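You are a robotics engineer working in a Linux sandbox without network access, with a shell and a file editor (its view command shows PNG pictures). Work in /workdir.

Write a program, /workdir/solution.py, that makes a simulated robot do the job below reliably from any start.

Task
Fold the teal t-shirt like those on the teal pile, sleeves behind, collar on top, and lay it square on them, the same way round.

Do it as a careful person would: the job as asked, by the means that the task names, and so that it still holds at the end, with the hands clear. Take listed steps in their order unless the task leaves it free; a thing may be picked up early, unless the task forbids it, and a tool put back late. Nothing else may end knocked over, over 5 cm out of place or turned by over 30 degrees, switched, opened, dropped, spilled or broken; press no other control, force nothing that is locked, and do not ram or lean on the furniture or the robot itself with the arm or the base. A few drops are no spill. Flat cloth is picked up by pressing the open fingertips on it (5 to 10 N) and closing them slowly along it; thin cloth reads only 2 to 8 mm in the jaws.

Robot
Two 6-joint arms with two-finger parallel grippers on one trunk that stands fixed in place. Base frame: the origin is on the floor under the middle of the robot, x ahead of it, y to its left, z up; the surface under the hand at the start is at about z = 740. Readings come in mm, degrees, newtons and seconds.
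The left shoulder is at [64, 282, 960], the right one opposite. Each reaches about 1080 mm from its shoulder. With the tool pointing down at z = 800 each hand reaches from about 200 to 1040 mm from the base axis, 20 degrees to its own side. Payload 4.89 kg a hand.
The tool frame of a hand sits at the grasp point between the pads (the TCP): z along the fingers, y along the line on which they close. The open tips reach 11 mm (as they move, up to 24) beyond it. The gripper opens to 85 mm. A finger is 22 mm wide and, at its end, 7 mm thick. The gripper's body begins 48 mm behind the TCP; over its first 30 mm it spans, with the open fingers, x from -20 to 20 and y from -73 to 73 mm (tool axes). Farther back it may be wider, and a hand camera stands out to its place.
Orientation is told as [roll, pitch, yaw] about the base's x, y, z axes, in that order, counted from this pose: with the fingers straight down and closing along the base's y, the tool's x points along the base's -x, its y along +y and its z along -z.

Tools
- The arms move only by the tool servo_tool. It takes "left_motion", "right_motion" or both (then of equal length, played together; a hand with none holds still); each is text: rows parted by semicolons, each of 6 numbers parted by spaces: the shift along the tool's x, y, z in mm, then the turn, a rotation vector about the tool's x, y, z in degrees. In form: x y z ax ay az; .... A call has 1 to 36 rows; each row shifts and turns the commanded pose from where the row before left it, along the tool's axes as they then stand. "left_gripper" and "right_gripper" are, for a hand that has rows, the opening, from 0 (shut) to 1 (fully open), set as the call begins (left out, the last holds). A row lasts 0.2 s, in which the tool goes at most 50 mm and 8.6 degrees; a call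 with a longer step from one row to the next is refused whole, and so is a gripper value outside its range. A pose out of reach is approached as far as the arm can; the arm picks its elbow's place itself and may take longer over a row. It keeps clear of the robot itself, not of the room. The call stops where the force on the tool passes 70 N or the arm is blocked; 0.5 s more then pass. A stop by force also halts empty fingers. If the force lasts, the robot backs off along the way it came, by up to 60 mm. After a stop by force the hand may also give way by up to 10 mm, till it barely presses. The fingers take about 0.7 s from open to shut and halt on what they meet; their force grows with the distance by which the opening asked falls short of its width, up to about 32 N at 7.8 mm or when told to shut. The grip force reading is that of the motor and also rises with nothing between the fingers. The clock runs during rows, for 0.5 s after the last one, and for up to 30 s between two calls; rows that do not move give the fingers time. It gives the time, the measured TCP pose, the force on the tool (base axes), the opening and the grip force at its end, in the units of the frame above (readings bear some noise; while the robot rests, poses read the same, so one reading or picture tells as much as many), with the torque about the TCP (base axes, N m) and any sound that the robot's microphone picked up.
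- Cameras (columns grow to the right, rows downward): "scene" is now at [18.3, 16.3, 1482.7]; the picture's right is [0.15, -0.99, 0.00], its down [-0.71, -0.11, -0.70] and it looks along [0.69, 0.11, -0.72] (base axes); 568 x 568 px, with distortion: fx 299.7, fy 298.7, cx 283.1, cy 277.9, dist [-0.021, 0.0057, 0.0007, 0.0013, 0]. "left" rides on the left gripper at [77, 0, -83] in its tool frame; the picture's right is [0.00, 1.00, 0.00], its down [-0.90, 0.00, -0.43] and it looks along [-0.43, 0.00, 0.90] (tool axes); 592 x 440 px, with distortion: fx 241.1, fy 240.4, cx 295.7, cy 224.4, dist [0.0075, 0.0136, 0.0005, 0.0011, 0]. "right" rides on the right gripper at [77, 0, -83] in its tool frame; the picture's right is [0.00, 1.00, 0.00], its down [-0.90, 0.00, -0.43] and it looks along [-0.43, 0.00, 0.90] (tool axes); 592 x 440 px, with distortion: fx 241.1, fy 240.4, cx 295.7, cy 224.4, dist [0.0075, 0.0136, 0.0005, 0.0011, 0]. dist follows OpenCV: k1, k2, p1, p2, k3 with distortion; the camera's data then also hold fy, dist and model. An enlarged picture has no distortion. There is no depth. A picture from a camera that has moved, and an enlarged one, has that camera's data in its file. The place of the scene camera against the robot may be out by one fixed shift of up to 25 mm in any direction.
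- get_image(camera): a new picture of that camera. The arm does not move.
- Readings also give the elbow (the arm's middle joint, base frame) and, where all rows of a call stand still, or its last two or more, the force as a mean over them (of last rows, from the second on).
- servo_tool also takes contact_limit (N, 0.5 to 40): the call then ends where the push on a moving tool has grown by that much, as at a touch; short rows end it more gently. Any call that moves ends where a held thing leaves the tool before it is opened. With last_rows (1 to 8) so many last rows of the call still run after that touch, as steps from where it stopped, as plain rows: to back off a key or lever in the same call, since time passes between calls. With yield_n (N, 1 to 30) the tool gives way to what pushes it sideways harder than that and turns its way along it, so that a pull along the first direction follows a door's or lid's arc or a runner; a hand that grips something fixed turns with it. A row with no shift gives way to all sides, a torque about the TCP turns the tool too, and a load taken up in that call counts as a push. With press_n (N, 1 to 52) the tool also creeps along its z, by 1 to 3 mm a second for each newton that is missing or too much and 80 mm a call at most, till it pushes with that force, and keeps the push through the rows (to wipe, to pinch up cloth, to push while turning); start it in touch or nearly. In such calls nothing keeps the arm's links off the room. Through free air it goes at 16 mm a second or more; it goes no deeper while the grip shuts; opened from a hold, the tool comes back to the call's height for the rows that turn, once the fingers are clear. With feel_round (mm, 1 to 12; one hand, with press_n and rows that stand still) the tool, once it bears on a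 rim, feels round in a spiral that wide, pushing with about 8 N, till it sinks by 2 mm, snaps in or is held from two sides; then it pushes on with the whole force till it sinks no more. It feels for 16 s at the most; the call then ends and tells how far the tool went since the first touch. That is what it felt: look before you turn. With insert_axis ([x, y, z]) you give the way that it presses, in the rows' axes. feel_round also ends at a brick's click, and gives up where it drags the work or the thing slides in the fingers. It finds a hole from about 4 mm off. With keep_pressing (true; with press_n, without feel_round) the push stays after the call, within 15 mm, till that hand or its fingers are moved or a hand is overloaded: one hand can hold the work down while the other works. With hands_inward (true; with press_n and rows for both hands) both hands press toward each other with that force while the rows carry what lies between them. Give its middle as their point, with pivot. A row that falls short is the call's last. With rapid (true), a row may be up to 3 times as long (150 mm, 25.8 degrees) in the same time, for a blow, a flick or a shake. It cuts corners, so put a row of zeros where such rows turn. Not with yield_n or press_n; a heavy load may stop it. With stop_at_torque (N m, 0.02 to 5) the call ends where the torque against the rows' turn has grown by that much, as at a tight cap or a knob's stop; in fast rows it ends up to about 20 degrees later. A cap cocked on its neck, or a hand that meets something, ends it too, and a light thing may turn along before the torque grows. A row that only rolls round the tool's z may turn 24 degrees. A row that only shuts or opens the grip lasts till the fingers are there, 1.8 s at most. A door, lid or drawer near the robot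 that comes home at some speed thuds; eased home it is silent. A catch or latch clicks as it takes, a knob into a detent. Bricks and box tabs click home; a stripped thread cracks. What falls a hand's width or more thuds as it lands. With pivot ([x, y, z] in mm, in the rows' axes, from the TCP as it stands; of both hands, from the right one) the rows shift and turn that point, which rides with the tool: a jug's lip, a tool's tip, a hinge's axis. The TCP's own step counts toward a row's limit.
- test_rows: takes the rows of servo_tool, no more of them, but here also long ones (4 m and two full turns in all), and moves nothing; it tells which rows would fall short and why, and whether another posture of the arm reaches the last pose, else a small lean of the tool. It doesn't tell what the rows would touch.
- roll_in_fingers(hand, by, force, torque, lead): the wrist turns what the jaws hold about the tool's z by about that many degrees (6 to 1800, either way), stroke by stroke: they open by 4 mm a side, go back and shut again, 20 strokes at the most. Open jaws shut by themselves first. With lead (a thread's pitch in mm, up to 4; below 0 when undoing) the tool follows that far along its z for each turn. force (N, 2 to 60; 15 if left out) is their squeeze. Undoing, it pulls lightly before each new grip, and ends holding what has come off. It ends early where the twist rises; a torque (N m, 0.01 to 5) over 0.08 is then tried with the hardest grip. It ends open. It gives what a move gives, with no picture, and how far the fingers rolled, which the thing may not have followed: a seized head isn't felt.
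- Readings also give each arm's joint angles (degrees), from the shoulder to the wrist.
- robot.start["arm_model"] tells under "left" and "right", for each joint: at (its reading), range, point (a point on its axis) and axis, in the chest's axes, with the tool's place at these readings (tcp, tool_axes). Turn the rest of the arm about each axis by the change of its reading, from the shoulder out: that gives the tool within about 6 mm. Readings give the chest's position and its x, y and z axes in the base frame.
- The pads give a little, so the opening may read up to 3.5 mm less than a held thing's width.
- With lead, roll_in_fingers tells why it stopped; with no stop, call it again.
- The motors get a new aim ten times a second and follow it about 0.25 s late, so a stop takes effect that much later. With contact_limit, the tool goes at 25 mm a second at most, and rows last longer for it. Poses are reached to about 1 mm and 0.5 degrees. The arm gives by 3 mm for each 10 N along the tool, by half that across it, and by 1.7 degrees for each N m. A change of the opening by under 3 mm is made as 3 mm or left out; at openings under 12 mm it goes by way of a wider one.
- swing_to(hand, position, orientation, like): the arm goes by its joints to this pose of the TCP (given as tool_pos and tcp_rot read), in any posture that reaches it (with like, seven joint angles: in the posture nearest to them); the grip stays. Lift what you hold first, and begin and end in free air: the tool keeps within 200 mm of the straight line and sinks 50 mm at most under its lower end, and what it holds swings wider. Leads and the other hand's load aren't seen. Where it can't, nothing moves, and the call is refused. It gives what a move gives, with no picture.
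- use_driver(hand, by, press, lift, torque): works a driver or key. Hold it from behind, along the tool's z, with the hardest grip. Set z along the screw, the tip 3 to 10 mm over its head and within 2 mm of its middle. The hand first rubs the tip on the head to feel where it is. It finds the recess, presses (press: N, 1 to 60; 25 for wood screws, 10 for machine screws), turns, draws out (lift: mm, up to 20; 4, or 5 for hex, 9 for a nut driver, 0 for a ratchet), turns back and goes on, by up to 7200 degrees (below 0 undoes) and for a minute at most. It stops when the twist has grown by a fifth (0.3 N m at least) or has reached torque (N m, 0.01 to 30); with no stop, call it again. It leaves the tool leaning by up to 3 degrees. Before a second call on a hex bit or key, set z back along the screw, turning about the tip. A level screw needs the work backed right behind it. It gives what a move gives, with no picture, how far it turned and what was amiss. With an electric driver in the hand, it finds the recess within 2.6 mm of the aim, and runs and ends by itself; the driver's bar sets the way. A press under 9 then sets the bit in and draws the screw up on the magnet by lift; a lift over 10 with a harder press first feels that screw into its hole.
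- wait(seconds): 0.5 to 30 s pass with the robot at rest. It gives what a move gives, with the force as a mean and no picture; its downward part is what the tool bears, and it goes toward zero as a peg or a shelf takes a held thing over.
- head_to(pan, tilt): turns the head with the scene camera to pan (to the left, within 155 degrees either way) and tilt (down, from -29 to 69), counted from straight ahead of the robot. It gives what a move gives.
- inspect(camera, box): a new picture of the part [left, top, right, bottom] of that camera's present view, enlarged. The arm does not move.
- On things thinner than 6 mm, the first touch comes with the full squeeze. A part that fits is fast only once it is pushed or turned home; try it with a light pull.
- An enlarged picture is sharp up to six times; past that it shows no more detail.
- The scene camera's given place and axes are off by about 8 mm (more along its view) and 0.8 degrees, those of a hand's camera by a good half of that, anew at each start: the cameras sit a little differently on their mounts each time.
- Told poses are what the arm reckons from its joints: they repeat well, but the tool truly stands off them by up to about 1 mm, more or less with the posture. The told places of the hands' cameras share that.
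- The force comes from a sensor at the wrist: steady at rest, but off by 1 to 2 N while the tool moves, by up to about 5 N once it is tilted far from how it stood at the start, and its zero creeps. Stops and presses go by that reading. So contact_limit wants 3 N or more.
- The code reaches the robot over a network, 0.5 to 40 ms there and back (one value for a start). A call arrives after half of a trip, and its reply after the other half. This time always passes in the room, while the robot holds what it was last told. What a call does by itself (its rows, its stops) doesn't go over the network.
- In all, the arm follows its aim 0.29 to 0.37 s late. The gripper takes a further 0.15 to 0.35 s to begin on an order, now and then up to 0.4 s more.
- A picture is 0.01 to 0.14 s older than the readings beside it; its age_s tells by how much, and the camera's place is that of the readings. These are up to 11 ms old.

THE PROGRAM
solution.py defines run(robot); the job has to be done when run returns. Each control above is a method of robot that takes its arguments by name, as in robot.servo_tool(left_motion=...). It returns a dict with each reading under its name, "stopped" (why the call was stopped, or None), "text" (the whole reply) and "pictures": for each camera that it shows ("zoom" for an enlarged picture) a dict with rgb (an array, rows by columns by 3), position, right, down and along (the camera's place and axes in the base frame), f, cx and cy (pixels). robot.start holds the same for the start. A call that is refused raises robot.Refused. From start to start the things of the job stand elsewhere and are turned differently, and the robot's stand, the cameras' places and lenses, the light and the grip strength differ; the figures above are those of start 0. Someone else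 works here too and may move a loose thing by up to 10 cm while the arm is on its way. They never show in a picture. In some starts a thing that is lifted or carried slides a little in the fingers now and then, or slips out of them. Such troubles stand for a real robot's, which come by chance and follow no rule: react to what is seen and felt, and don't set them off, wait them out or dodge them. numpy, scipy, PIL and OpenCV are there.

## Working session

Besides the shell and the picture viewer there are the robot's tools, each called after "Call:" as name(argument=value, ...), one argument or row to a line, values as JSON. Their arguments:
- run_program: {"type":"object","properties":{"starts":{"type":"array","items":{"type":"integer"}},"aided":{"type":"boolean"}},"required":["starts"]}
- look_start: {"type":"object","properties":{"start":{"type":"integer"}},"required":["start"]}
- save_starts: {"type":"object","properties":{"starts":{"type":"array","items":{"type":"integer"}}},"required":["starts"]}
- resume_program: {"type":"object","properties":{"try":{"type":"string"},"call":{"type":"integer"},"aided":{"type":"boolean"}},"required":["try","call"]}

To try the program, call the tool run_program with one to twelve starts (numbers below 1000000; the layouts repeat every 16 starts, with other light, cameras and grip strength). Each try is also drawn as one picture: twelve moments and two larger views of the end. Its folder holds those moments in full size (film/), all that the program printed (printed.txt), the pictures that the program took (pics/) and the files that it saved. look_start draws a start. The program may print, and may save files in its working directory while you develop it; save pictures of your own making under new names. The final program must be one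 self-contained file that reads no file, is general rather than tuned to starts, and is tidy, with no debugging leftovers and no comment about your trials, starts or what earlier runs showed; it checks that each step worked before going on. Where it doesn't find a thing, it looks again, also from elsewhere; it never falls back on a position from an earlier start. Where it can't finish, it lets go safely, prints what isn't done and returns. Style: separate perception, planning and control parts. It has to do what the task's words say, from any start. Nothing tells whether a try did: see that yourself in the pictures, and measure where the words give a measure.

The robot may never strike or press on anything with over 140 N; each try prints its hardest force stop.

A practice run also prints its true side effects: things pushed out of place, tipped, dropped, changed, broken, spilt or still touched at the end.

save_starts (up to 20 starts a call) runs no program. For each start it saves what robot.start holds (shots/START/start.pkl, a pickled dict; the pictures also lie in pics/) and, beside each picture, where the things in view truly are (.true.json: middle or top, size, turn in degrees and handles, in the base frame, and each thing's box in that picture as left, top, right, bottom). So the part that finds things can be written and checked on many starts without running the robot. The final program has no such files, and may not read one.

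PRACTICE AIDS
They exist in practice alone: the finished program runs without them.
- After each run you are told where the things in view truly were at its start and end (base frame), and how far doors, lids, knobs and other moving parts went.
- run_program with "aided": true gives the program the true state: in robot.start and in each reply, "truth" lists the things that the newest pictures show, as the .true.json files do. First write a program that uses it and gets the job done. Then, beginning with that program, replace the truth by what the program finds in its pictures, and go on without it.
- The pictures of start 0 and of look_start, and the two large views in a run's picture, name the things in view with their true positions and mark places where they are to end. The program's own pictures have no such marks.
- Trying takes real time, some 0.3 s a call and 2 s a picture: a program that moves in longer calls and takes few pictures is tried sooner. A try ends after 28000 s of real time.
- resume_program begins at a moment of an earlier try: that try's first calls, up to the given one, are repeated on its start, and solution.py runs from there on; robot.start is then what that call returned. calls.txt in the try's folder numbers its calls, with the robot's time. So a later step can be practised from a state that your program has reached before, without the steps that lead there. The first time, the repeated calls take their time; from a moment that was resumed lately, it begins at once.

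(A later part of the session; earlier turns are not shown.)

```bash
cd /workdir; cat src/e_planning.py
```

```text
# ----------------------------------------------------------------------------------------
# Planning
# ----------------------------------------------------------------------------------------
# A path is a list of legs; a leg is (mm a row, {hand: pose}). A leg without poses is a pause.

FAST, CARRY, LAY, SLOW = 130.0, 75.0, 48.0, 20.0
STILL = (SLOW, {})
LOOKOUT = {hand: np.array([500.0, SIDE[hand] * 350, 1180, 0, 0, 0]) for hand in HANDS}
ASIDE = {hand: np.array([380.0, SIDE[hand] * 560, 1150, 0, 0, 0]) for hand in HANDS}
UPRIGHT_REACH = 905.0
LAYER = 3.5
STRIP_INSET = 45.0


def shortfall(margin, wanted):
    return np.maximum(wanted - margin, 0.0) ** 2


@dataclass
class Bench:
    """The table top, the pile on it and the arms that work there."""

    arms: dict
    low: np.ndarray
    high: np.ndarray
    z: float
    pile: Rect = None
    pile_top: float = None

    def on_table(self, places):
        return np.minimum(places - self.low, self.high - places).min(-1)

    def room(self, places):
        """How far cloth at these places is from the wall, the pile, falling off and being out of sight."""
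        edges = np.minimum(places - self.low + [120, 0], self.high - places + [-30, 50]).min(-1)
        sight = 1.3 * places[..., 0] + 60 - np.abs(places[..., 1])
        return np.minimum(np.minimum(edges, sight), -self.pile.depth(places) - 20)

    def reach(self, places, z):
        """The least margin of the hands at these places: to the end of their reach and to each other."""
        margin = np.min([self.arms[hand].margin(place, z) for hand, place in places.items()], axis=0)
        if len(places) == 1:
            return margin
        left, right = (places[hand] for hand in HANDS)
        apart = np.minimum(gap_to_segment(left, self.arms["right"].base, right),
                           gap_to_segment(right, self.arms["left"].base, left))
        uncrossed = np.abs(wrap(bearing(left - right) - 90)) < 105
        return np.minimum(margin, np.where(uncrossed, apart - 150, -500))

    def pinch_cost(self, places):
        """How awkward it is to pinch the cloth at these places."""
        cost = 3 * shortfall(self.reach(places, self.z), 30)
        for hand, place in places.items():
            cost += 0.3 * shortfall(UPRIGHT_REACH - np.linalg.norm(place - self.arms[hand].base, axis=-1), 0)
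            cost += 3 * shortfall(self.on_table(place), 45)
        return cost

    def pair_cost(self, a, b):
        return np.minimum(self.pinch_cost({"left": a, "right": b}), self.pinch_cost({"left": b, "right": a}))

    def middle(self):
        """The middle of the wider stretch of table beside the pile, as far as both hands reach it."""
        ys = self.pile.corners()[:, 1]
        ends = max((self.low[1], ys.min()), (ys.max(), self.high[1]), key=lambda e: e[1] - e[0])
        return np.array([np.clip(self.low[0] + 280, 560, 720), np.mean(np.clip(ends, -650, 650))])


@dataclass
class Hold:
    """How the hands hold the cloth: span apart on a line, each turned by its twist against that line."""

    twist: dict
    span: float

    def places(self, centre, angle):
        return {hand: centre + SIDE[hand] * self.span / 2 * heading(angle) for hand in self.twist}

    def poses(self, arms, station, floor):
        """The poses at a station [x, y, z, the line's angle], or None if one is out of reach."""
        poses = {}
        for hand, place in self.places(station[:2], station[3]).items():
            yaw = station[3] + self.twist[hand] if len(self.twist) == 2 else arms[hand].azimuth(place)
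            poses[hand] = arms[hand].pose_at([*place, station[2]], yaw, floor)
        return poses if all(pose is not None for pose in poses.values()) else None

    def path(self, arms, start, legs, floor):
        """The path from one station through legs of (mm a row, station), or None."""
        path = []
        for step, end in legs:
            extent = np.linalg.norm(end[:3] - start[:3]) + np.radians(abs(end[3] - start[3])) * self.span / 2
            count = max(1, int(np.ceil(extent / (2.9 * step))))
            path += [(step, self.poses(arms, start + (end - start) * (i + 1) / count, floor)) for i in range(count)]
            start = end
        return path if all(poses is not None for _, poses in path) else None


def hold_of(poses):
    """The hold and its station for hands at these poses."""
    tips = np.array([tip_of(poses[hand]) for hand in HANDS if hand in poses])
    line = tips[0, :2] - tips[-1, :2]
    angle = 90 + wrap(bearing(line) - 90) if len(tips) == 2 else 90.0
    hold = Hold({hand: pose[3] - angle for hand, pose in poses.items()}, float(np.linalg.norm(line)))
    return hold, np.array([*tips.mean(0), angle])


def plan_sightings(arms, view, table, z):
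    """Sets of poses whose shut fingertips show against the bare table."""
    low, high = table
    green = view.colour[..., 1]
    top = view.seen & np.all((view.grid > low) & (view.grid < high), axis=-1)
    bare = ~grown(~top | (green < 0.7 * np.median(green[top])), 70)
    eye = view.camera.position
    places = view.grid[::20, ::20][bare[::20, ::20]]
    behind = view.camera.cast(at_height(places, z + 45), z)
    places = places[(view.value_at(bare.astype(np.float32), behind) > 0.9) & (np.abs(bearing(places - eye[:2])) < 38)]
    usable = {}
    for hand in HANDS:
        distance = np.linalg.norm(places - arms[hand].base, axis=1)
        usable[hand] = places[(distance > 380) & (distance < 820) & (places[:, 0] > 470)]
    sets, taken = [], np.array([[650.0, 0.0]])
    for _ in range(4):
        poses, limit = {}, usable["left"][:, 1].max(initial=-1000) - 300
        for hand in HANDS[::-1]:
            free = usable[hand][SIDE[hand] * (usable[hand][:, 1] - limit) > 0]
            if len(free):
                spot = free[np.argmax(np.linalg.norm(free[:, None] - taken, axis=2).min(1))]
                taken, limit = np.vstack([taken, spot]), spot[1] + 290
                sight = np.append(spot, z + 40) - eye
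                steep = max(0.0, np.degrees(np.arctan2(-sight[2], np.hypot(*sight[:2]))) - 44)
                poses[hand] = tip_pose(eye + sight, bearing(sight) + 90 * SIDE[hand], -steep * unit(sight[:2]), z, 0)
        sets.append(poses)
    return sets


def plan_pinch(arm, place, closing, surface, leeway, yaw_cost):
    """The pose that sets both open fingertips on the surface; they close along the given way, give or take."""
    away = heading(arm.azimuth(place))
    options = []
    for turn in np.arange(-leeway, leeway + 1, 15):
        for yaw in (wrap(closing + turn + 90), wrap(closing + turn - 90)):
            for lean in (0, 12, 22, 32):
                cost = abs(turn) + 0.8 * lean + yaw_cost(yaw) + 0.2 * abs(yaw - bearing(away))
                options.append((cost, yaw, lean * heading(yaw) * np.sign(heading(yaw) @ away)))
    for _, yaw, lean in sorted(options, key=lambda option: option[0]):
        pose = tip_pose(np.append(place, surface), yaw, lean, surface)
        if arm.reaches(pose) and arm.reaches(raised(pose, 110)) and lowest_of_hand(pose) > surface + 8:
            return pose
    return None


def plan_pinches(bench, grasps, surface, leeway, later_angle=90.0):
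    """The poses for grasps {hand: (place, closing way)}, or None if they can't be made."""
    places = {hand: place for hand, (place, _) in grasps.items()}
    if bench.reach(places, surface) < -15 or min(bench.on_table(place) for place in places.values()) < 8:
        return None
    line = places["left"] - places["right"] if len(places) == 2 else np.array([0.0, 1000.0])
    turn = wrap(later_angle - bearing(line))
    poses = {}
    for hand, (place, closing) in grasps.items():
        def yaw_cost(yaw, hand=hand):
            camera_inward = heading(yaw) @ line * SIDE[hand] > 0
            return 0.3 * max(abs(yaw + turn) - 90, 0) + (500 if camera_inward and np.linalg.norm(line) < 340 else 0)

        poses[hand] = plan_pinch(bench.arms[hand], place, closing, surface, leeway, yaw_cost)
    return poses if all(pose is not None for pose in poses.values()) else None


def plan_pair(bench, first, second, surface, leeway):
    """The poses for two grasps, by whichever hands suit them, or None."""
    orders = sorted((dict(zip(hands, (first, second))) for hands in (HANDS, HANDS[::-1])),
                    key=lambda grasps: bench.pinch_cost({hand: g[0] for hand, g in grasps.items()}))
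    return next(filter(None, (plan_pinches(bench, grasps, surface, leeway) for grasps in orders)), None)


def corner_grasp(patch, corner):
    inward = patch.inward(corner)
    return corner + 22 * inward, bearing(inward)


def plan_one_corner(bench, patch, surface, skip):
    """One hand's pose on a part of the cloth that stands out and is not known only as a high part's shadow."""
    def merit(corner):
        facing = -patch.inward(corner) @ unit(corner - patch.view.camera.position[:2])
        heaped = patch.area < 90000 and np.ptp(patch.outline, axis=0).max() < 450
        return np.linalg.norm(corner - patch.centre) - (300 * max(facing, 0) if heaped else 0)

    found = []
    for corner in [*sorted(patch.corners(), key=merit, reverse=True), *patch.outline[::25]]:
        grasp = corner_grasp(patch, corner)
        for hand in sorted(HANDS, key=lambda h: np.linalg.norm(grasp[0] - bench.arms[h].base)):
            poses = plan_pinches(bench, {hand: grasp}, surface, 90)
            if poses:
                found.append(poses)
                break
        if len(found) > skip:
            break
    return found[-1] if found else None


def ends_and_apex(points):
    """The two points farthest apart, the one nearer the apex first, and the apex farthest from their line."""
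    hull = hull_of(points)
    apart = np.linalg.norm(hull[:, None] - hull, axis=2)
    a, b = hull[list(np.unravel_index(apart.argmax(), apart.shape))]
    apex = hull[np.abs((hull - a) @ turned(unit(b - a), 90)).argmax()]
    return (a, b, apex) if np.linalg.norm(a - apex) < np.linalg.norm(b - apex) else (b, a, apex)


def plan_two_corners(bench, patch, by_ends):
    """Poses on the two ends of a drawn-out shirt, or else on its apex and one end."""
    near, far, apex = ends_and_apex(patch.outline)
    for pair in [(near, far)] if by_ends else [(apex, near), (apex, far)]:
        poses = plan_pair(bench, *(corner_grasp(patch, corner) for corner in pair), bench.z + LAYER, 90)
        if poses and np.linalg.norm(pair[0] - pair[1]) > 280:
            return poses
    return None


def spreading_grasps(fit):
    """The shirt's edges that lie clear at both ends, as {name: two grasps}."""
    ends = {}
    for side in (1, -1):
        flip = np.array([1, side])
        if fit.misfit_near(HEM_CORNER * flip, 40) < 16:
            ends["hem", side] = corner_grasp(fit.patch, min(
                fit.patch.corners(), key=lambda c: np.linalg.norm(c - fit.place(HEM_CORNER * flip))))[0]
        for y in (SHOULDER[1] - 70, SHOULDER[1] - 15):
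            point = np.array([top_edge_at(y), y * side])
            if fit.misfit_near(point, 35) < 14:
                ends["top", side] = fit.inside_edge(point, [1, 0], 22)
    edges = {"left side": (("hem", 1), ("top", 1)), "right side": (("hem", -1), ("top", -1)),
             "hem": (("hem", 1), ("hem", -1)), "shoulders": (("top", 1), ("top", -1))}
    return {name: [(ends[end], bearing(ends[pair[0]] - ends[pair[1]]) + 90) for end in pair]
            for name, pair in edges.items() if all(end in ends for end in pair)}


def fold_line_ends(y):
    return np.array([[top_edge_at(y), y], [HEM_CORNER[0], y]])


def fold_grasps(fit, top_y, hem_y):
    """The grasps at the two ends of a lengthwise fold."""
    top = fit.inside_edge(fold_line_ends(top_y)[0], [1, 0], 22)
    hem = fit.inside_edge(fold_line_ends(hem_y)[1], [-1, 0], 17)
    return [(place, bearing(top - hem) + 90) for place in (top, hem)]


def lay_legs(centre, angle, trail, length, surface, drag, step):
    """The stations between which hanging cloth is laid down so that it trails from the hands."""
    start = np.array([*(centre + trail * (length + drag)), surface + length + 25, angle])
    return [(CARRY, start), (step, np.array([*centre, surface + 10, angle]))]


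def plan_lay(bench, hold, station, outline, sides, later_cost, drag, step):
    """The cost of the best place to lay the hanging cloth, and the path that does it; None if there is none.

    The outline is given as [drop, way along the hands' line]. Of the sides {side: cost}, 1 brings
    the face that looks at the robot to the top. later_cost tells what a place means for the next steps.
    """
    length = outline[:, 0].max()
    angles = np.arange(-10, 191, 10) if len(hold.twist) == 2 else np.arange(0, 360, 15)
    x, y, angle, side = (a.ravel() for a in np.meshgrid(
        np.arange(bench.low[0] + 20, 1080, 25), np.arange(max(bench.low[1], -700), min(bench.high[1], 800), 25),
        angles, list(sides)))
    centre, along, trail = np.stack([x, y], -1), heading(angle), heading(angle + 90 * side)
    ends = hold.places(centre, angle)
    reach = np.minimum(bench.reach(ends, bench.z),
                       bench.reach(hold.places(centre + trail * (length + drag), angle), bench.z + length + 25))
    keep = (reach > -10) & np.all([bench.on_table(place) > 15 for place in ends.values()], axis=0)
    centre, along, trail, angle, side, reach = (a[keep] for a in (centre, along, trail, angle, side, reach))

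    def place(point):
        return centre + point[0] * trail + point[1] * along

    rim = np.array([place(point) for point in evenly(hull_of(outline), 90)])
    cost = 2 * shortfall(reach, 30) + 2 * shortfall(bench.room(rim).min(0), 15) + later_cost(place)
    cost += 0.4 * shortfall(bench.on_table(rim), 0).mean(0) + 0.003 * ((rim.mean(0) - bench.middle()) ** 2).sum(1)
    cost += np.where(side > 0, sides.get(1, 0), sides.get(-1, 0))
    for i in np.argsort(cost)[:200:4]:
        line = angle[i] if len(hold.twist) == 2 else station[3]
        legs = lay_legs(centre[i], line, trail[i], length, bench.z, drag, step)
        carry = hold.path(bench.arms, station, legs[:1], bench.z + 5)
        lay = carry and hold.path(bench.arms, legs[0][1], legs[1:], bench.z + 5)
        if lay:
            return cost[i], carry + [STILL] + lay
    return None


def plan_showing(bench, hold, station):
    """The path that lifts the cloth and lets it hang free before the camera."""
    height = 700 if len(hold.twist) == 2 else 790
    for x in (680, 620, 560, 500):
        shown = np.array([x, np.clip(bench.middle()[1], -200, 200), bench.z + height, 90])
        lifted = station + [0.1, 0.1, 0.3, 0] * (shown - station)
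        wide = Hold(hold.twist, 800.0 if len(hold.twist) == 2 else 0.0)
        path = hold.path(bench.arms, station, [(CARRY, lifted), (FAST * 0.8, shown)], bench.z)
        if path and wide.poses(bench.arms, shown, bench.z):
            return path
    return None


def plan_spreading_lay(bench, hold, station, hanging, fold_y):
    """The path that lays the shown cloth down so that the grasps that come next are within reach."""
    outline = hanging.outline[::4].clip([0, -np.inf])
    sides = {1: 0.0, -1: 0.0}
    if len(hold.twist) == 1:
        outline = np.array([[0, 0], [150, 110], [outline[:, 0].max(), 70], [outline[:, 0].max(), -70], [150, -110]])
        pairs, sides = [[[20, 0], [outline[:, 0].max() - 20, 0]]], {1: 0.0}
    else:
        fit = ShirtFit(hanging)
        near, _, apex = ends_and_apex(outline)
        pairs = [(apex, near)]
        if fit.share > 0.4 and hanging.area > 190000:
            pairs = [fit.place(fold_line_ends(y)).clip([0, -np.inf]) for y in (fold_y, -fold_y)]
            sides[-1 if len(hanging.orange) > 100 else 1] = 15000.0

    def later_cost(place):
        return np.min([bench.pair_cost(place(a), place(b)) for a, b in pairs], axis=0)

    plan = plan_lay(bench, hold, station, outline, sides, later_cost, 60, CARRY if len(pairs) == 1 else LAY)
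    return plan and plan[1]


def plan_first_fold(bench, poses, fit, side, pile_goal):
    """The cost and path for lifting the shirt by a fold line and laying it down on that side's flap."""
    hold, station = hold_of(poses)
    half = bench.pile.width / 2
    along = heading(station[3])
    to_body = unit(fit.place([0, -side]) - fit.place([0, 0]))
    collar_left = np.sign(heading(fit.angle) @ along)
    middle = fold_line_ends(half).mean(0)[0]

    def hung(points):
        points = np.asarray(points, float)
        return np.stack([half - side * points[..., 1], collar_left * (points[..., 0] - middle)], -1)

    limits = (-np.inf, half) if side > 0 else (-half, np.inf)
    strip = hung(evenly(hull_of(shirt_outline((-half, half))), 90))
    crossing = {hand: hung([-bench.pile.length, SIDE[hand] * (half - STRIP_INSET)]) for hand in HANDS}

    def later_cost(place):
        cost = bench.pair_cost(*(place(end) for end in hung(fold_line_ends(-side * half))))
        cost += bench.pinch_cost({hand: place(point) for hand, point in crossing.items()})
        rim = np.array([place(point) for point in strip])
        return cost + 3 * shortfall(-pile_goal.depth(rim).max(0), 25) + 3 * shortfall(bench.on_table(rim).min(0), 10)

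    outline = hung(shirt_outline(limits))
    top = station + [*(0.35 * outline[:, 0].max() * to_body), outline[:, 0].max() + 30, 0]
    if hold.poses(bench.arms, top, bench.z) is None:
        top[:2] = (station[:2] + bench.middle()) / 2
    lift = hold.path(bench.arms, station, [(CARRY, top)], bench.z)
    trail_side = int(np.sign(to_body @ turned(along, 90)))
    plan = lift and plan_lay(bench, hold, top, outline, {trail_side: 0.0}, later_cost, 50, LAY)
    return plan and (plan[0], lift + plan[1])


def plan_tuck(bench, poses, to_body, flap):
    """The path that peels the cloth back till the flap hangs free and lays it down again on that flap."""
    hold, station = hold_of(poses)
    back = station + [*((flap + 60) * to_body), flap + 25, 0]
    end = station + [*(-8 * to_body), 10, 0]
    peel = hold.path(bench.arms, station, [(LAY, back)], bench.z)
    lay = hold.path(bench.arms, back, [(LAY, end)], bench.z + 8)
    return peel and lay and peel + [STILL, STILL] + lay


def cross_grasps(fit, length):
    """The grasps near the two ends of the fold across the strip, this far below the collar."""
    collar = np.mean([fit.inside_edge(np.array([top_edge_at(y), y]), [1, 0], top_edge_at(y))
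                      for y in (-110, -30, 0, 30, 110)], axis=0)
    middle = collar - length * heading(fit.angle)
    grasps = {}
    for hand in HANDS:
        outward = heading(fit.angle + 90 * SIDE[hand])
        width = np.median([(fit.patch.edge_from(middle + d * heading(fit.angle), outward) - middle) @ outward
                           for d in (-40, -20, 0, 20, 40)])
        grasps[hand] = middle + (width - STRIP_INSET) * outward, fit.angle
    return grasps


def stacking_legs(bench, pile):
    centre = pile.place([-pile.length / 2 + 15, 0])
    return lay_legs(centre, pile.angle + 90, heading(pile.angle), pile.length - 15, bench.pile_top + 2 * LAYER, 25, SLOW * 1.6)


def plan_stacking(bench, poses, to_collar):
    """The path that lifts the strip by its cross fold and lays it on the pile, hem under, collar first."""
    hold, station = hold_of(poses)
    legs = stacking_legs(bench, bench.pile)
    for back in (0.8, 0.5, 0.2):
        top = station + [*(back * bench.pile.length * to_collar), 0, 0]
        top[2] = legs[0][1][2] + 20
        carry = hold.path(bench.arms, station, [(LAY, top), (LAY, legs[0][1] + [0, 0, 15, 0])], bench.z)
        lay = hold.path(bench.arms, legs[0][1], legs[1:], bench.pile_top + 3 * LAYER)
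        if carry and lay:
            return carry + [STILL] * 3 + lay
    return None


def plan_pile_goal(bench):
    """The nearest place for the pile at which both hands can lay a shirt on it."""
    pile = bench.pile
    hold = Hold(dict.fromkeys(HANDS, 0.0), pile.width - 2 * STRIP_INSET)
    ways = pile.angle + np.concatenate([side + np.arange(-32, 33, 4.0) for side in (90, -90)])
    distances = np.array([0, *range(30, 520, 10)])
    shifts = (distances[:, None, None] * heading(ways)).reshape(-1, 2)
    cost = np.linalg.norm(shifts, axis=1)
    for _, station in stacking_legs(bench, pile):
        for hand, place in hold.places(station[:2] + shifts, station[3]).items():
            cost += shortfall(bench.arms[hand].margin(place, station[2] + 15), np.where(shifts.any(1), 25, 0))
    cost += shortfall(bench.on_table(pile.corners()[:, None] + shifts).min(0), min(5, bench.on_table(pile.corners()).min()))
    return Rect(pile.centre + shifts[cost.argmin()], pile.angle, pile.length, pile.width)


def plan_push(bench, goal, lean):
    """The hand and its path for sliding the pile toward a goal with the tips of its open fingers, or None."""
    pile, shift = bench.pile, goal - bench.pile.centre
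    for normal in sorted(pile.angle + np.arange(0, 360, 90), key=lambda a: abs(wrap(bearing(shift) - a)))[:2]:
        slant = np.clip(wrap(bearing(shift) - normal), -32, 32)
        way = heading(normal + slant)
        depth = (pile.width if abs(wrap(normal - pile.angle, 180)) > 45 else pile.length) / 2 + 11
        contact = pile.centre - way * depth / np.cos(np.radians(slant))
        start, end = contact - 35 * way, contact + way * (shift @ way)
        for hand in sorted(HANDS, key=lambda h: np.linalg.norm(contact - bench.arms[h].base)):
            arm = bench.arms[hand]
            outward = np.sign(heading(normal) @ (contact - arm.base))
            for tilt, yaw in itertools.product((lean, 0, 15 * outward, 30 * outward), (normal + 180, normal)):
                poses = [tip_pose(np.append(place, bench.z), wrap(yaw), tilt * heading(normal), bench.z + 5, FULL_OPENING)
                         for place in (start, end, end - 25 * way)]
                above = [raised(pose, 150) for pose in (poses[0], poses[2])]
                if (shift @ way > 10 and all(arm.reaches(pose) for pose in poses + above)
                        and lowest_of_hand(poses[0]) > bench.z + 15):
                    legs = zip((FAST, LAY, SLOW, SLOW, CARRY), (above[0], *poses, above[1]))
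                    return hand, [(step, {hand: pose}) for step, pose in legs]
    return None
```

```bash
cd /workdir; cat src/f_control.py src/g_job.py
```

```text
# ----------------------------------------------------------------------------------------
# Control
# ----------------------------------------------------------------------------------------

MOST_ROWS = 36


def rows_between(poses):
    """The text of the rows that lead through these poses, one after the other."""
    rows = []
    for a, b in zip(poses, poses[1:]):
        back = axes_of(a).T
        turn = Rotation.from_matrix(back @ axes_of(b)).as_rotvec(degrees=True)
        rows.append(" ".join(f"{v:.2f}" for v in (*(back @ (b[:3] - a[:3])), *turn)))
    return ";".join(rows)


def row_poses(starts, path):
    """Each hand's pose at the start and after every row, and whether a row needs the rapid mode."""
    poses = {hand: [pose] for hand, pose in starts.items()}
    rapid = False
    for step, targets in path:
        changes = {hand: targets.get(hand, way[-1]) - way[-1] for hand, way in poses.items()}
        shift = max(np.linalg.norm(c[:3]) for c in changes.values())
        turn = max(np.linalg.norm(c[3:]) for c in changes.values())
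        count = max(1, int(np.ceil(max(shift / step, turn / (8.2 * max(1.0, step / 50))))))
        rapid |= shift / count > 49.5 or turn / count > 8.3
        for hand, way in poses.items():
            way.extend(way[-1] + changes[hand] * np.arange(1, count + 1)[:, None] / count)
    return poses, bool(rapid)


class Body:
    """The robot's arms, fingers and head."""

    def __init__(self, robot):
        self.robot = robot
        self.readings = robot.start
        chest = np.array(robot.start["chest position"])
        self.arms = {hand: Arm(hand, robot.start["arm_model"][hand], chest) for hand in HANDS}
        self.eye = np.array(robot.start["pictures"]["scene"]["position"])
        self.mending = None

    def pose(self, hand):
        position = np.array(self.readings[f"{hand}_tool_pos"])
        turn = Rotation.from_euler("xyz", self.readings[f"{hand}_tcp_rot"], degrees=True)
        return pose_of(position, turn.as_matrix() @ FINGERS_DOWN, self.arms[hand].azimuth(position))

    def force(self, hand):
        return np.array(self.readings.get(f"{hand}_mean force", self.readings[f"{hand}_contact_force"]))

    def opening(self, hand):
        return self.readings[f"{hand}_gripper_width"]

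    def follow(self, path, openings=None, hands=(), **options):
        """Run a path. Unless a touch is awaited, it has to arrive."""
        openings = openings or {}
        hands = [h for h in HANDS if h in hands or h in openings or any(h in leg[1] for leg in path)]
        poses, rapid = row_poses({hand: self.pose(hand) for hand in hands}, path)
        if rapid:
            options["rapid"] = True
        grips = {f"{hand}_gripper": width / FULL_OPENING for hand, width in openings.items()}
        for first in range(0, len(poses[hands[0]]) - 1, MOST_ROWS):
            motions = {f"{h}_motion": rows_between(poses[h][first:first + MOST_ROWS + 1]) for h in hands}
            try:
                self.readings = self.robot.servo_tool(**motions, **grips, **options)
            except self.robot.Refused as refusal:
                raise Trouble(f"a move was refused: {refusal}") from refusal
            if self.readings["stopped"]:
                if "contact_limit" in options:
                    return
                raise Trouble(self.readings["stopped"])
            grips = {}
        if "press_n" not in options:
            for hand in hands:
                if np.linalg.norm(self.pose(hand)[:3] - poses[hand][-1][:3]) > 25:
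                    raise Trouble(f"the {hand} hand fell short")

    def holding(self):
        return {hand: self.pose(hand) for hand in HANDS if 0.8 < self.opening(hand) < 20}

    def carry(self, path):
        """Run a path with cloth in every hand that it moves, and check that it is still there."""
        self.follow(path)
        if not {hand for _, poses in path for hand in poses} <= set(self.holding()):
            raise Trouble("the cloth slipped out of the fingers")

    def withdraw(self, safe_z):
        """Raise both hands straight up and take them out of the camera's way."""
        up = {h: raised(self.pose(h), max(0.0, safe_z - self.pose(h)[2])) for h in HANDS}
        self.follow([(CARRY, up), (FAST, LOOKOUT)])

    def hover(self, poses, height, opening):
        """Bring these hands over their poses, and the other one out of their way."""
        above = {hand: raised(pose, height) for hand, pose in poses.items()}
        self.follow([(FAST, {**ASIDE, **above})], dict.fromkeys(poses, opening))

    def touch(self, hand):
        """Lower the shut fingers gently till they meet something, and tell its height."""
        self.follow([(2.0, {hand: raised(self.pose(hand), -70)})], contact_limit=4)
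        if not self.readings["stopped"]:
            raise Trouble("the fingers met nothing")
        return tip_of(self.pose(hand))[2]

    def pinch(self, poses):
        """From above these poses, press the open fingertips on the cloth and shut them."""
        free = {hand: self.force(hand)[2] for hand in poses}
        self.follow([(LAY, {h: raised(pose, 16) for h, pose in poses.items()}), (8.0, poses)])
        for hand in poses:
            if not 4 < self.force(hand)[2] - free[hand] < 13:
                self.follow([STILL], hands=[hand], press_n=7)
        self.follow([STILL], dict.fromkeys(poses, 0.0))
        if any(self.opening(hand) > 12 for hand in poses):
            self.follow([STILL], dict.fromkeys(poses, 0.0))
        if not set(poses) <= set(self.holding()):
            raise Trouble("the fingers caught no cloth")

    def stretch(self):
        """Move the hands apart till the cloth between them is just taut."""
        poses = self.holding()
        hold, station = hold_of(poses)
        step = np.array([*heading(station[3]), 0, 0, 0, 0])
        room = min(150.0, (800 - hold.span) / 2)
        if room > 5:
            self.follow([(SLOW, {h: pose + SIDE[h] * room * step for h, pose in poses.items()})], contact_limit=3.5)
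        if len(self.holding()) < 2:
            raise Trouble("the cloth slipped out of the fingers")

    def let_go(self):
        self.follow([STILL], dict.fromkeys(HANDS, PINCH_OPENING))

    def look_at(self, point):
        d = np.asarray(point) - self.eye
        tilt = np.degrees(np.arctan2(-d[2], np.hypot(d[0], d[1])))
        aim = np.array([bearing(d), np.clip(tilt, -25, 65)])
        if np.abs(aim - self.readings["head pan, tilt"]).max() > 2:
            self.readings = self.robot.head_to(pan=float(aim[0]), tilt=float(aim[1]))

    def picture(self):
        return Camera(self.robot.get_image(camera="scene")["pictures"]["scene"], self.mending)

    def close_up(self, wide, points, border):
        """An enlarged picture of the part of the wide one that holds these points."""
        box = wide.box_round(points, border)
        return Camera(self.robot.inspect(camera="scene", box=box)["pictures"]["zoom"], self.mending)


# ----------------------------------------------------------------------------------------
# The job
# ----------------------------------------------------------------------------------------

MOST_STEPS = 30
ROOM_LOW, ROOM_HIGH = (100, -1100), (1350, 1200)


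class Job:
    """Look, take the step that the shirt's state calls for, and look again."""

    def __init__(self, robot):
        self.body = Body(robot)
        self.bench = None
        self.pile_home = None
        self.flaps = []
        self.moves = []

    # Getting to know the place

    def survey(self):
        body = self.body
        body.follow([(FAST, LOOKOUT)], dict.fromkeys(HANDS, 0.0))
        view, patches = self.search(NOMINAL_TABLE_Z, lambda view: blobs(view.cloth(), 30000))
        seed = view.grid[patches[0]].mean(0)
        z = self.calibrate(view, find_table(view, seed))
        self.bench = bench = Bench(body.arms, *find_table(view, seed), z, pile_top=z + 40)
        self.find_pile()
        hand = min(HANDS, key=lambda h: np.linalg.norm(bench.pile.centre - body.arms[h].base))
        pose = body.arms[hand].pose_at([*bench.pile.centre, bench.pile_top + 35], 0, z)
        if pose is not None:
            body.hover({hand: pose}, 100, 0.0)
            body.follow([(LAY, {hand: pose}), STILL])
            bench.pile_top = body.touch(hand)
            self.withdraw()
        self.find_pile()
        body.look_at([*bench.middle(), z])
        view = PlaneView.level(body.picture(), ROOM_LOW, ROOM_HIGH, z)
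        bench.low, bench.high = find_table(view, bench.middle())

    def search(self, z, finder):
        """Turn the head over the table till the finder finds something in a view."""
        for pan in (0, -30, 30, -55, 55):
            self.body.look_at([*(self.body.eye[:2] + 740 * heading(pan)), z])
            view = PlaneView.level(self.body.picture(), ROOM_LOW, ROOM_HIGH, z)
            found = finder(view)
            if found:
                return view, found
        raise Trouble("the shirts aren't to be seen")

    def calibrate(self, view, table):
        """Mend the scene camera's place by watching the fingertips, and feel the table's height."""
        body, sightings, z = self.body, [], None
        for poses in plan_sightings(body.arms, view, table, NOMINAL_TABLE_Z):
            if len(sightings) >= 6 or not poses:
                break
            try:
                body.hover(poses, 180, 0.0)
                body.follow([(CARRY, poses), STILL])
                body.look_at(np.mean([pose[:3] for pose in poses.values()], axis=0))
                wide = body.picture()
                for hand in poses:
                    camera = body.close_up(wide, tip_of(body.pose(hand))[None], 45)
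                    found = find_fingertip(camera, body.pose(hand))
                    sightings += [(camera.picture, *found)] if found else []
                if z is None:
                    hand = next(iter(poses))
                    body.follow([(LAY, {hand: tip_pose(tip_of(poses[hand]) - [0, 0, 20], poses[hand][3], (0, 0), 0, 0)}), STILL])
                    z = body.touch(hand)
            except Trouble:
                pass
            body.follow([(FAST, {h: raised(body.pose(h), max(0.0, 1000 - body.pose(h)[2])) for h in HANDS})])
        body.follow([(FAST, LOOKOUT)])
        body.mending = fit_mending(sightings)
        return NOMINAL_TABLE_Z if z is None else z

    def close_view(self, wide, places, z):
        low, high = places.min(0) - 60, places.max(0) + 60
        box = np.array([low, high, [low[0], high[1]], [high[0], low[1]]])
        camera = self.body.close_up(wide, at_height(hull_of(places), z), 14)
        return PlaneView.level(camera, box.min(0) - 150, box.max(0) + 150, z)

    def find_pile(self):
        bench = self.bench

        def finder(view):
            for mask in blobs(view.cloth(), 40000):
                close = self.close_view(view.camera, view.outline(mask), bench.pile_top)
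                pile = find_pile(close, bench.pile_top, bench.z + 2, bench.pile_top)
                if pile:
                    return pile
            return None

        pile = None
        if bench.pile:
            self.body.look_at([*bench.pile.centre, bench.z])
            close = self.close_view(self.body.picture(), bench.pile.corners(50), bench.pile_top)
            pile = find_pile(close, bench.pile_top, bench.z + 2, bench.pile_top)
        bench.pile = pile or self.search(bench.pile_top, finder)[1]

    def see_shirt(self):
        bench = self.bench

        def finder(view):
            pile = view.inside(box_shadow(view.camera, bench.pile, bench.z, bench.pile_top, view_z, 14))
            return Patch.largest(view, pile | (bench.on_table(view.grid) < -150))

        view_z = bench.z + LAYER
        self.body.look_at([*bench.middle(), bench.z])
        view = PlaneView.level(self.body.picture(), bench.low - 160, bench.high + 60, view_z)
        patch = finder(view) or self.search(view_z, finder)[1]
        if (grown(patch.mask, 10) & ~patch.view.seen).any():
            self.body.look_at([*patch.centre, bench.z])
            patch = finder(PlaneView.level(self.body.picture(), bench.low - 160, bench.high + 60, view_z)) or patch
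        return finder(self.close_view(patch.view.camera, patch.outline, view_z)) or patch

    # Moves

    def withdraw(self):
        self.body.withdraw(self.bench.z + 190)

    def take(self, poses):
        self.body.hover(poses, 110, PINCH_OPENING)
        self.body.pinch(poses)

    def lay(self, path):
        self.body.carry(path)
        self.body.let_go()
        self.withdraw()

    def hang_and_lay(self):
        """Let the held cloth hang out, and lay it down where the next step can get at it."""
        body, bench = self.body, self.bench
        path = plan_showing(bench, *hold_of(body.holding()))
        if path is None:
            raise Trouble("no way to lift the shirt")
        body.carry(path + [STILL] * 2)
        if len(body.holding()) == 2:
            body.stretch()
        hold, station = hold_of(body.holding())
        hold.span = max(hold.span - 16, 0.0)
        corners = np.vstack([at_height(bench.pile.corners(15), z) for z in (bench.z, bench.pile_top)])
        hanging = hanging_patch(body.picture(), station[:3], station[3], corners)
        path = hanging and plan_spreading_lay(bench, hold, station, hanging, bench.pile.width / 2)
        if not path:
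            raise Trouble("no way to lay the shirt down")
        self.lay(path)

    def spread(self, patch, fit):
        """One step toward a shirt that lies flat and face up."""
        bench, poses, move = self.bench, None, None
        if fit.share > 0.45 and patch.area > 180000:
            for move, grasps in sorted(spreading_grasps(fit).items(), key=lambda item: self.moves[-4:].count(item[0])):
                poses = plan_pair(bench, *grasps, bench.z + LAYER, 90)
                if poses:
                    break
        stuck = self.moves[-3:] == ["apex"] * 3 or self.moves[-1:] in ([], ["trouble"]) and patch.area < 150000
        if poses is None and not stuck:
            move = "ends" if self.moves[-1:] == ["one corner"] else "apex"
            poses = plan_two_corners(bench, patch, move == "ends")
        if poses is None:
            move = "one corner"
            poses = plan_one_corner(bench, patch, bench.z + 2 * LAYER, self.moves[-4:].count("trouble"))
        if poses is None:
            raise Trouble("no part of the shirt is within reach")
        self.moves.append(move)
        self.take(poses)
        self.hang_and_lay()

    def fold_first_side(self, fit):
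        """Fold one side under, if the shirt lies clear at both ends of its fold line. Tells whether it did."""
        bench, plans = self.bench, []
        half, goal = bench.pile.width / 2, plan_pile_goal(bench)
        for side in (1, -1):
            if max(fit.misfit_near(end, 50) for end in fold_line_ends(side * half)) < 11:
                poses = plan_pair(bench, *fold_grasps(fit, side * half, side * half), bench.z + LAYER, 45)
                plan = poses and plan_first_fold(bench, poses, fit, side, goal)
                plans += [(*plan, side, poses)] if plan else []
        if not plans:
            return False
        _, path, side, poses = min(plans, key=lambda plan: plan[0])
        self.moves.append("first side")
        self.take(poses)
        self.lay(path)
        self.flaps = [side]
        return True

    def fold_second_side(self, fit):
        bench, side = self.bench, -self.flaps[0]
        half = bench.pile.width / 2
        lines = []
        for xs in (np.arange(-200, -60, 25), np.arange(-560, -420, 25)):
            beyond = np.median(-fit.patch.gap(fit.place([[x, -side * half] for x in xs])))
            wider = np.linalg.norm(fit.place([0, 1]) - fit.place([0, 0]))
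            lines.append(side * (-half + (bench.pile.width + 4 - beyond) / wider))
        poses = plan_pair(bench, *fold_grasps(fit, *lines), bench.z + LAYER, 45)
        path = poses and plan_tuck(bench, poses, heading(fit.angle - 90 * side), CUFF[1] - half)
        if not path:
            return False
        self.moves.append("second side")
        self.take(poses)
        self.lay(path)
        self.flaps.append(side)
        return True

    def slide_pile(self, goal, lean):
        """Push the pile to a place, looking after each push."""
        for _ in range(4):
            plan = np.linalg.norm(goal - self.bench.pile.centre) > 22 and plan_push(self.bench, goal, lean)
            if not plan:
                return
            hand, path = plan
            self.body.hover(path[0][1], 0, FULL_OPENING)
            self.body.follow(path[1:])
            self.bench.pile.centre = self.bench.pile.centre + (path[3][1][hand] - path[1][1][hand])[:2]
            self.withdraw()
            self.find_pile()

    def stack(self, fit):
        bench = self.bench
        self.find_pile()
        if self.pile_home is None:
            self.pile_home = bench.pile.centre.copy()
        self.slide_pile(plan_pile_goal(bench).centre, 0)
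        poses = plan_pinches(bench, cross_grasps(fit, bench.pile.length + 6), bench.z + 2 * LAYER, 30, bench.pile.angle + 90)
        path = poses and plan_stacking(bench, poses, heading(fit.angle))
        if not path:
            return False
        self.moves.append("stack")
        self.take(poses)
        self.lay(path)
        self.flaps.append(0)
        return True

    def step(self):
        """Look at the shirt and do what comes next. Tells whether the job is done."""
        patch = self.see_shirt()
        half = self.bench.pile.width / 2
        if self.flaps:
            fit = ShirtFit(patch, [side * half if side in self.flaps else side * np.inf for side in (-1, 1)])
            fold = self.fold_second_side if len(self.flaps) == 1 else self.stack
            if fit.face_up and fit.share > 0.6 and fold(fit):
                return len(self.flaps) == 3
            self.flaps = []
        fit = ShirtFit(patch)
        if not (fit.face_up and fit.share > 0.55 and self.fold_first_side(fit)):
            self.spread(patch, fit)
        return False

    def recover(self):
        """Put down whatever is still held and clear the view."""
        body, bench = self.body, self.bench
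        self.moves.append("trouble")
        held = body.holding()
        if held and max(pose[2] for pose in held.values()) > bench.z + 120:
            hand = min(held, key=lambda h: np.linalg.norm(bench.middle() - body.arms[h].base))
            other = HANDS[1 - HANDS.index(hand)]
            body.follow([STILL], {other: PINCH_OPENING})
            body.follow([(CARRY, {other: raised(body.pose(other), max(0.0, bench.z + 190 - body.pose(other)[2]))}),
                         (FAST, {other: ASIDE[other]})])
            self.hang_and_lay()
            self.moves.append("one corner")
        else:
            body.let_go()
            self.withdraw()

    def run(self):
        self.survey()
        for _ in range(MOST_STEPS):
            try:
                if self.step():
                    self.slide_pile(self.pile_home, 20)
                    return
            except Trouble:
                self.recover()


def run(robot):
    Job(robot).run()
```

```bash
cd /workdir; cat dev/build.py dev/load.py dev/rec.py dev/exp_survey.py dev/sheet.py; ls runs; nproc; free -g
```

```text
import sys; sys.path.insert(0,'/workdir/dev')
from load import source
t=source().rstrip('\n')+'\n'
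if len(sys.argv)>1: t+='\n'+open(sys.argv[1]).read()
open('/workdir/solution.py','w').write(t); compile(t,'s','exec'); print(len(t.splitlines()),'lines')
import glob,types,sys,pickle,numpy as np,cv2
def source(): return ''.join(open(f).read() for f in sorted(glob.glob('/workdir/src/*.py')))
def load(text=None):
    m=types.ModuleType('S'); sys.modules['S']=m; text=text or source()
    import linecache; linecache.cache['<S>']=(len(text),None,text.splitlines(True),'<S>')
    exec(compile(text,'<S>','exec'),m.__dict__); return m
def show(view,gain=1.0): return np.ascontiguousarray(np.clip(view.colour*gain*view.seen[...,None],0,255).astype('u1')[::-1,::-1,::-1])
def pix(view,pts):
    c=(np.asarray(pts,float)-view.low)/2.0; H,W=view.seen.shape
    return np.stack([W-1-c[...,1],H-1-c[...,0]],-1)
def poly(im,view,pts,col,closed=True,th=1): cv2.polylines(im,[np.round(pix(view,pts)*4).astype('i4')],closed,col,th,cv2.LINE_AA,2)
def dot(im,view,p,col,r=4): cv2.circle(im,tuple(int(v) for v in pix(view,p)),r,col,-1)
def tile(ims,cols,size=None):
    if size: ims=[cv2.resize(i,None,fx=size/i.shape[1],fy=size/i.shape[1],interpolation=cv2.INTER_AREA) for i in ims]
    H=max(i.shape[0] for i in ims); W=max(i.shape[1] for i in ims)
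    S=np.zeros((H*((len(ims)+cols-1)//cols),W*cols,3),np.uint8)
    for i,im in enumerate(ims): S[i//cols*H:i//cols*H+im.shape[0],i%cols*W:i%cols*W+im.shape[1]]=im
    return S
"""recording proxy for development runs"""
import os,time,pickle,builtins,traceback,numpy as np
def startno():
    try: return int(os.getcwd().split('start')[-1].split('_')[0])
    except ValueError: return int(os.environ.get('START',0))
def log(*a):
    with open('log.txt','a') as f: builtins.print(*a,file=f)
class TimeUp(BaseException): pass
class Rec:
    def __init__(s,robot,limit=1e9):
        s._r=robot; s.start=robot.start; s.Refused=robot.Refused; s.t0=time.time(); s.n=0; s.limit=limit
        s.truth=robot.start.get('truth'); s.f=open('rec.pkl','wb'); pickle.dump(('start',{},dict(robot.start)),s.f); s.clock=robot.start.get('clock')
    def note(s,tag,**k): pickle.dump(('note:'+tag,k,None),s.f); s.f.flush()
    def __getattr__(s,name):
        def call(**k):
            if time.time()-s.t0>s.limit: raise TimeUp()
            t=time.time()
            try: r=getattr(s._r,name)(**k)
            except s.Refused as e:
                log('REFUSED',name,e); pickle.dump((name,k,{'refused':str(e)}),s.f); raise
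            s.n+=1; pickle.dump((name,k,dict(r)),s.f); s.f.flush()
            if r.get('truth'): s.truth=r['truth']
            s.clock=r.get('clock',s.clock)
            m='#%d %s %.0f/%.0f t=%s'%(s.n,name[:5],time.time()-t,time.time()-s.t0,r.get('clock',''))
            if name=='servo_tool':
                m+=' '+','.join(o for o in k if not o.startswith(('left','right','rapid')))
                for h in('left','right'):
                    if h+'_motion' in k: m+=' |%s%s%s F%s w%.1f g%.0f'%(h[0].upper(),np.round(r[h+'_tool_pos']).astype(int).tolist(),np.round(r[h+'_tcp_rot']).astype(int).tolist(),np.round(r.get(h+'_mean force',r[h+'_contact_force']),1).tolist(),r[h+'_gripper_width'],r[h+'_finger_force'])
                m=m.replace(', ',',')
            if r.get('stopped'): m+=' STOP '+r['stopped'][:90]
            log(m); return r
        return call
def read(d):
    out=[]
    with open(d+'/rec.pkl','rb') as f:
        while 1:
            try: out.append(pickle.load(f))
            except (EOFError,pickle.UnpicklingError): return out

import sys; sys.path.insert(0,'/workdir/dev')
import rec
def run(robot):
    R=rec.Rec(robot); body=Body(R); no=rec.startno()
    tr=R.truth
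    body.follow([(FAST,LOOKOUT)],{h:0 for h in HANDS})
    body.look_at([760,0,740])
    cam=body.picture(); z=740.
    view=PlaneView.level(cam,(150,-1100),(1350,1200),z)
    heap=[t for t in tr if t['name']=='teal t-shirt'][0]
    table=find_table(view,np.array(heap['centre'][:2]))
    rec.log(table)
    sight=[]
    for i,pair in enumerate(plan_sightings(body.arms,view,table,z)):
        up={h:raised(body.pose(h),max(0,1000-body.pose(h)[2])) for h in HANDS}
        high={**ASIDE,**{h:raised(p,200) for h,p in pair.items()}}
        body.follow([(FAST,up),(FAST,high),(CARRY,pair),STILL])
        body.look_at(np.mean([p[:3] for p in pair.values()],0))
        wide=body.picture()
        for h in pair:
            p=body.pose(h); tip=p[:3]+tip_reach(0)*axes_of(p)[:,2]
            c=body.close_up(wide,tip+np.array([[0,0,0.]]),45); R.note('sight',pose=p,picture=c.picture)
        if i==0:
            for h in pair: rec.log('touch',h,body.touch(h))
    body.withdraw(1000)
    pile=[t for t in R.truth+tr if t['name'].startswith('folded')][0]; c=np.array(pile['centre'])
    body.look_at(c); wide=body.picture()
    pile=[t for t in R.truth if t['name'].startswith('folded')]; R.note('piletruth',pile=pile); pile=max(pile,key=lambda t:t['centre'][2]); c=np.array(pile['centre'])
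    rect=Rect(c[:2],pile['yaw']+90,372,286)
    body.close_up(wide,at_height(rect.corners(40),760),5)
    arm=body.arms['right']
    body.follow([(FAST,{'right':arm.pose_at([c[0]+0,c[1],1100],0)}),STILL],{'right':85}); R.get_image(camera='right')
    body.follow([(FAST,{'right':arm.pose_at([c[0],c[1],835],0)}),STILL],{'right':0})
    rec.log('pile top',body.touch('right'))
    body.follow([STILL],hands=['right'],press_n=15); rec.log('pressed',body.pose('right')[2]-tip_reach(0))
    body.follow([(CARRY,{'right':raised(body.pose('right'),120)})])
    def push(side,dist):
        p0=rect.place([0,side*(143+35)]); d=-side*heading(rect.angle+90); p1=p0+d*(35-11+dist)
        yaw=wrap(rect.angle+90,180)
        if yaw<0: yaw+=180
        yaw=rect.angle+90
        P=lambda p,zz: arm.pose_at([*p,zz],yaw)
        body.follow([(FAST,{'right':P(p0,950)}),(LAY,{'right':P(p0,746+11)}),STILL],{'right':85})
        for f in (0.5,1):
            body.follow([(SLOW*0.5,{'right':P(p0+(p1-p0)*f,757)})])
        body.follow([(SLOW,{'right':P(p1-15*d,757)}),(CARRY,{'right':P(p1-15*d,950)})])
        rect.centre=rect.centre+d*dist
    try:
        push(-1,45) if no%2 else push(1,70)
    except Trouble as e: rec.log('trouble',e)
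    body.withdraw(1000); wide=body.picture(); body.close_up(wide,at_height(rect.corners(40),760),5)
    rec.log([(t['centre'],t.get('yaw')) for t in R.truth])
import sys,glob,pickle,cv2,numpy as np,os
# sheet.py out cols size file...
out,cols,size=sys.argv[1],int(sys.argv[2]),int(sys.argv[3]); ims=[]
for f in sys.argv[4:]:
    im=pickle.load(open(f,'rb'))['pic']['rgb'][...,::-1] if f.endswith('pkl') else cv2.imread(f)
    k=size/max(im.shape[:2]); im=cv2.resize(np.ascontiguousarray(im),None,fx=k,fy=k,interpolation=cv2.INTER_AREA)
    cv2.putText(im,os.path.basename(f)[:-4],(3,14),0,0.45,(0,255,255),1); ims.append(im)
H=max(i.shape[0] for i in ims); W=max(i.shape[1] for i in ims)
S=np.zeros((H*((len(ims)+cols-1)//cols),W*cols,3),np.uint8)
for i,im in enumerate(ims): S[i//cols*H:i//cols*H+im.shape[0],i%cols*W:i%cols*W+im.shape[1]]=im
cv2.imwrite(out,S)
002_start0
003_start0
004_start0
004_start6
005_start0
005_start1
005_start11
005_start12
005_start15
005_start2
005_start3
005_start4
005_start5
005_start6
005_start7
005_start8
007_start0
007_start1
007_start10
007_start13
007_start14
007_start15
007_start2
007_start3
007_start4
007_start5
007_start7
007_start9
2
               total        used        free      shared  buff/cache   available
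Mem:               3           0           3           0           0           3
Swap:              0           0           0
```

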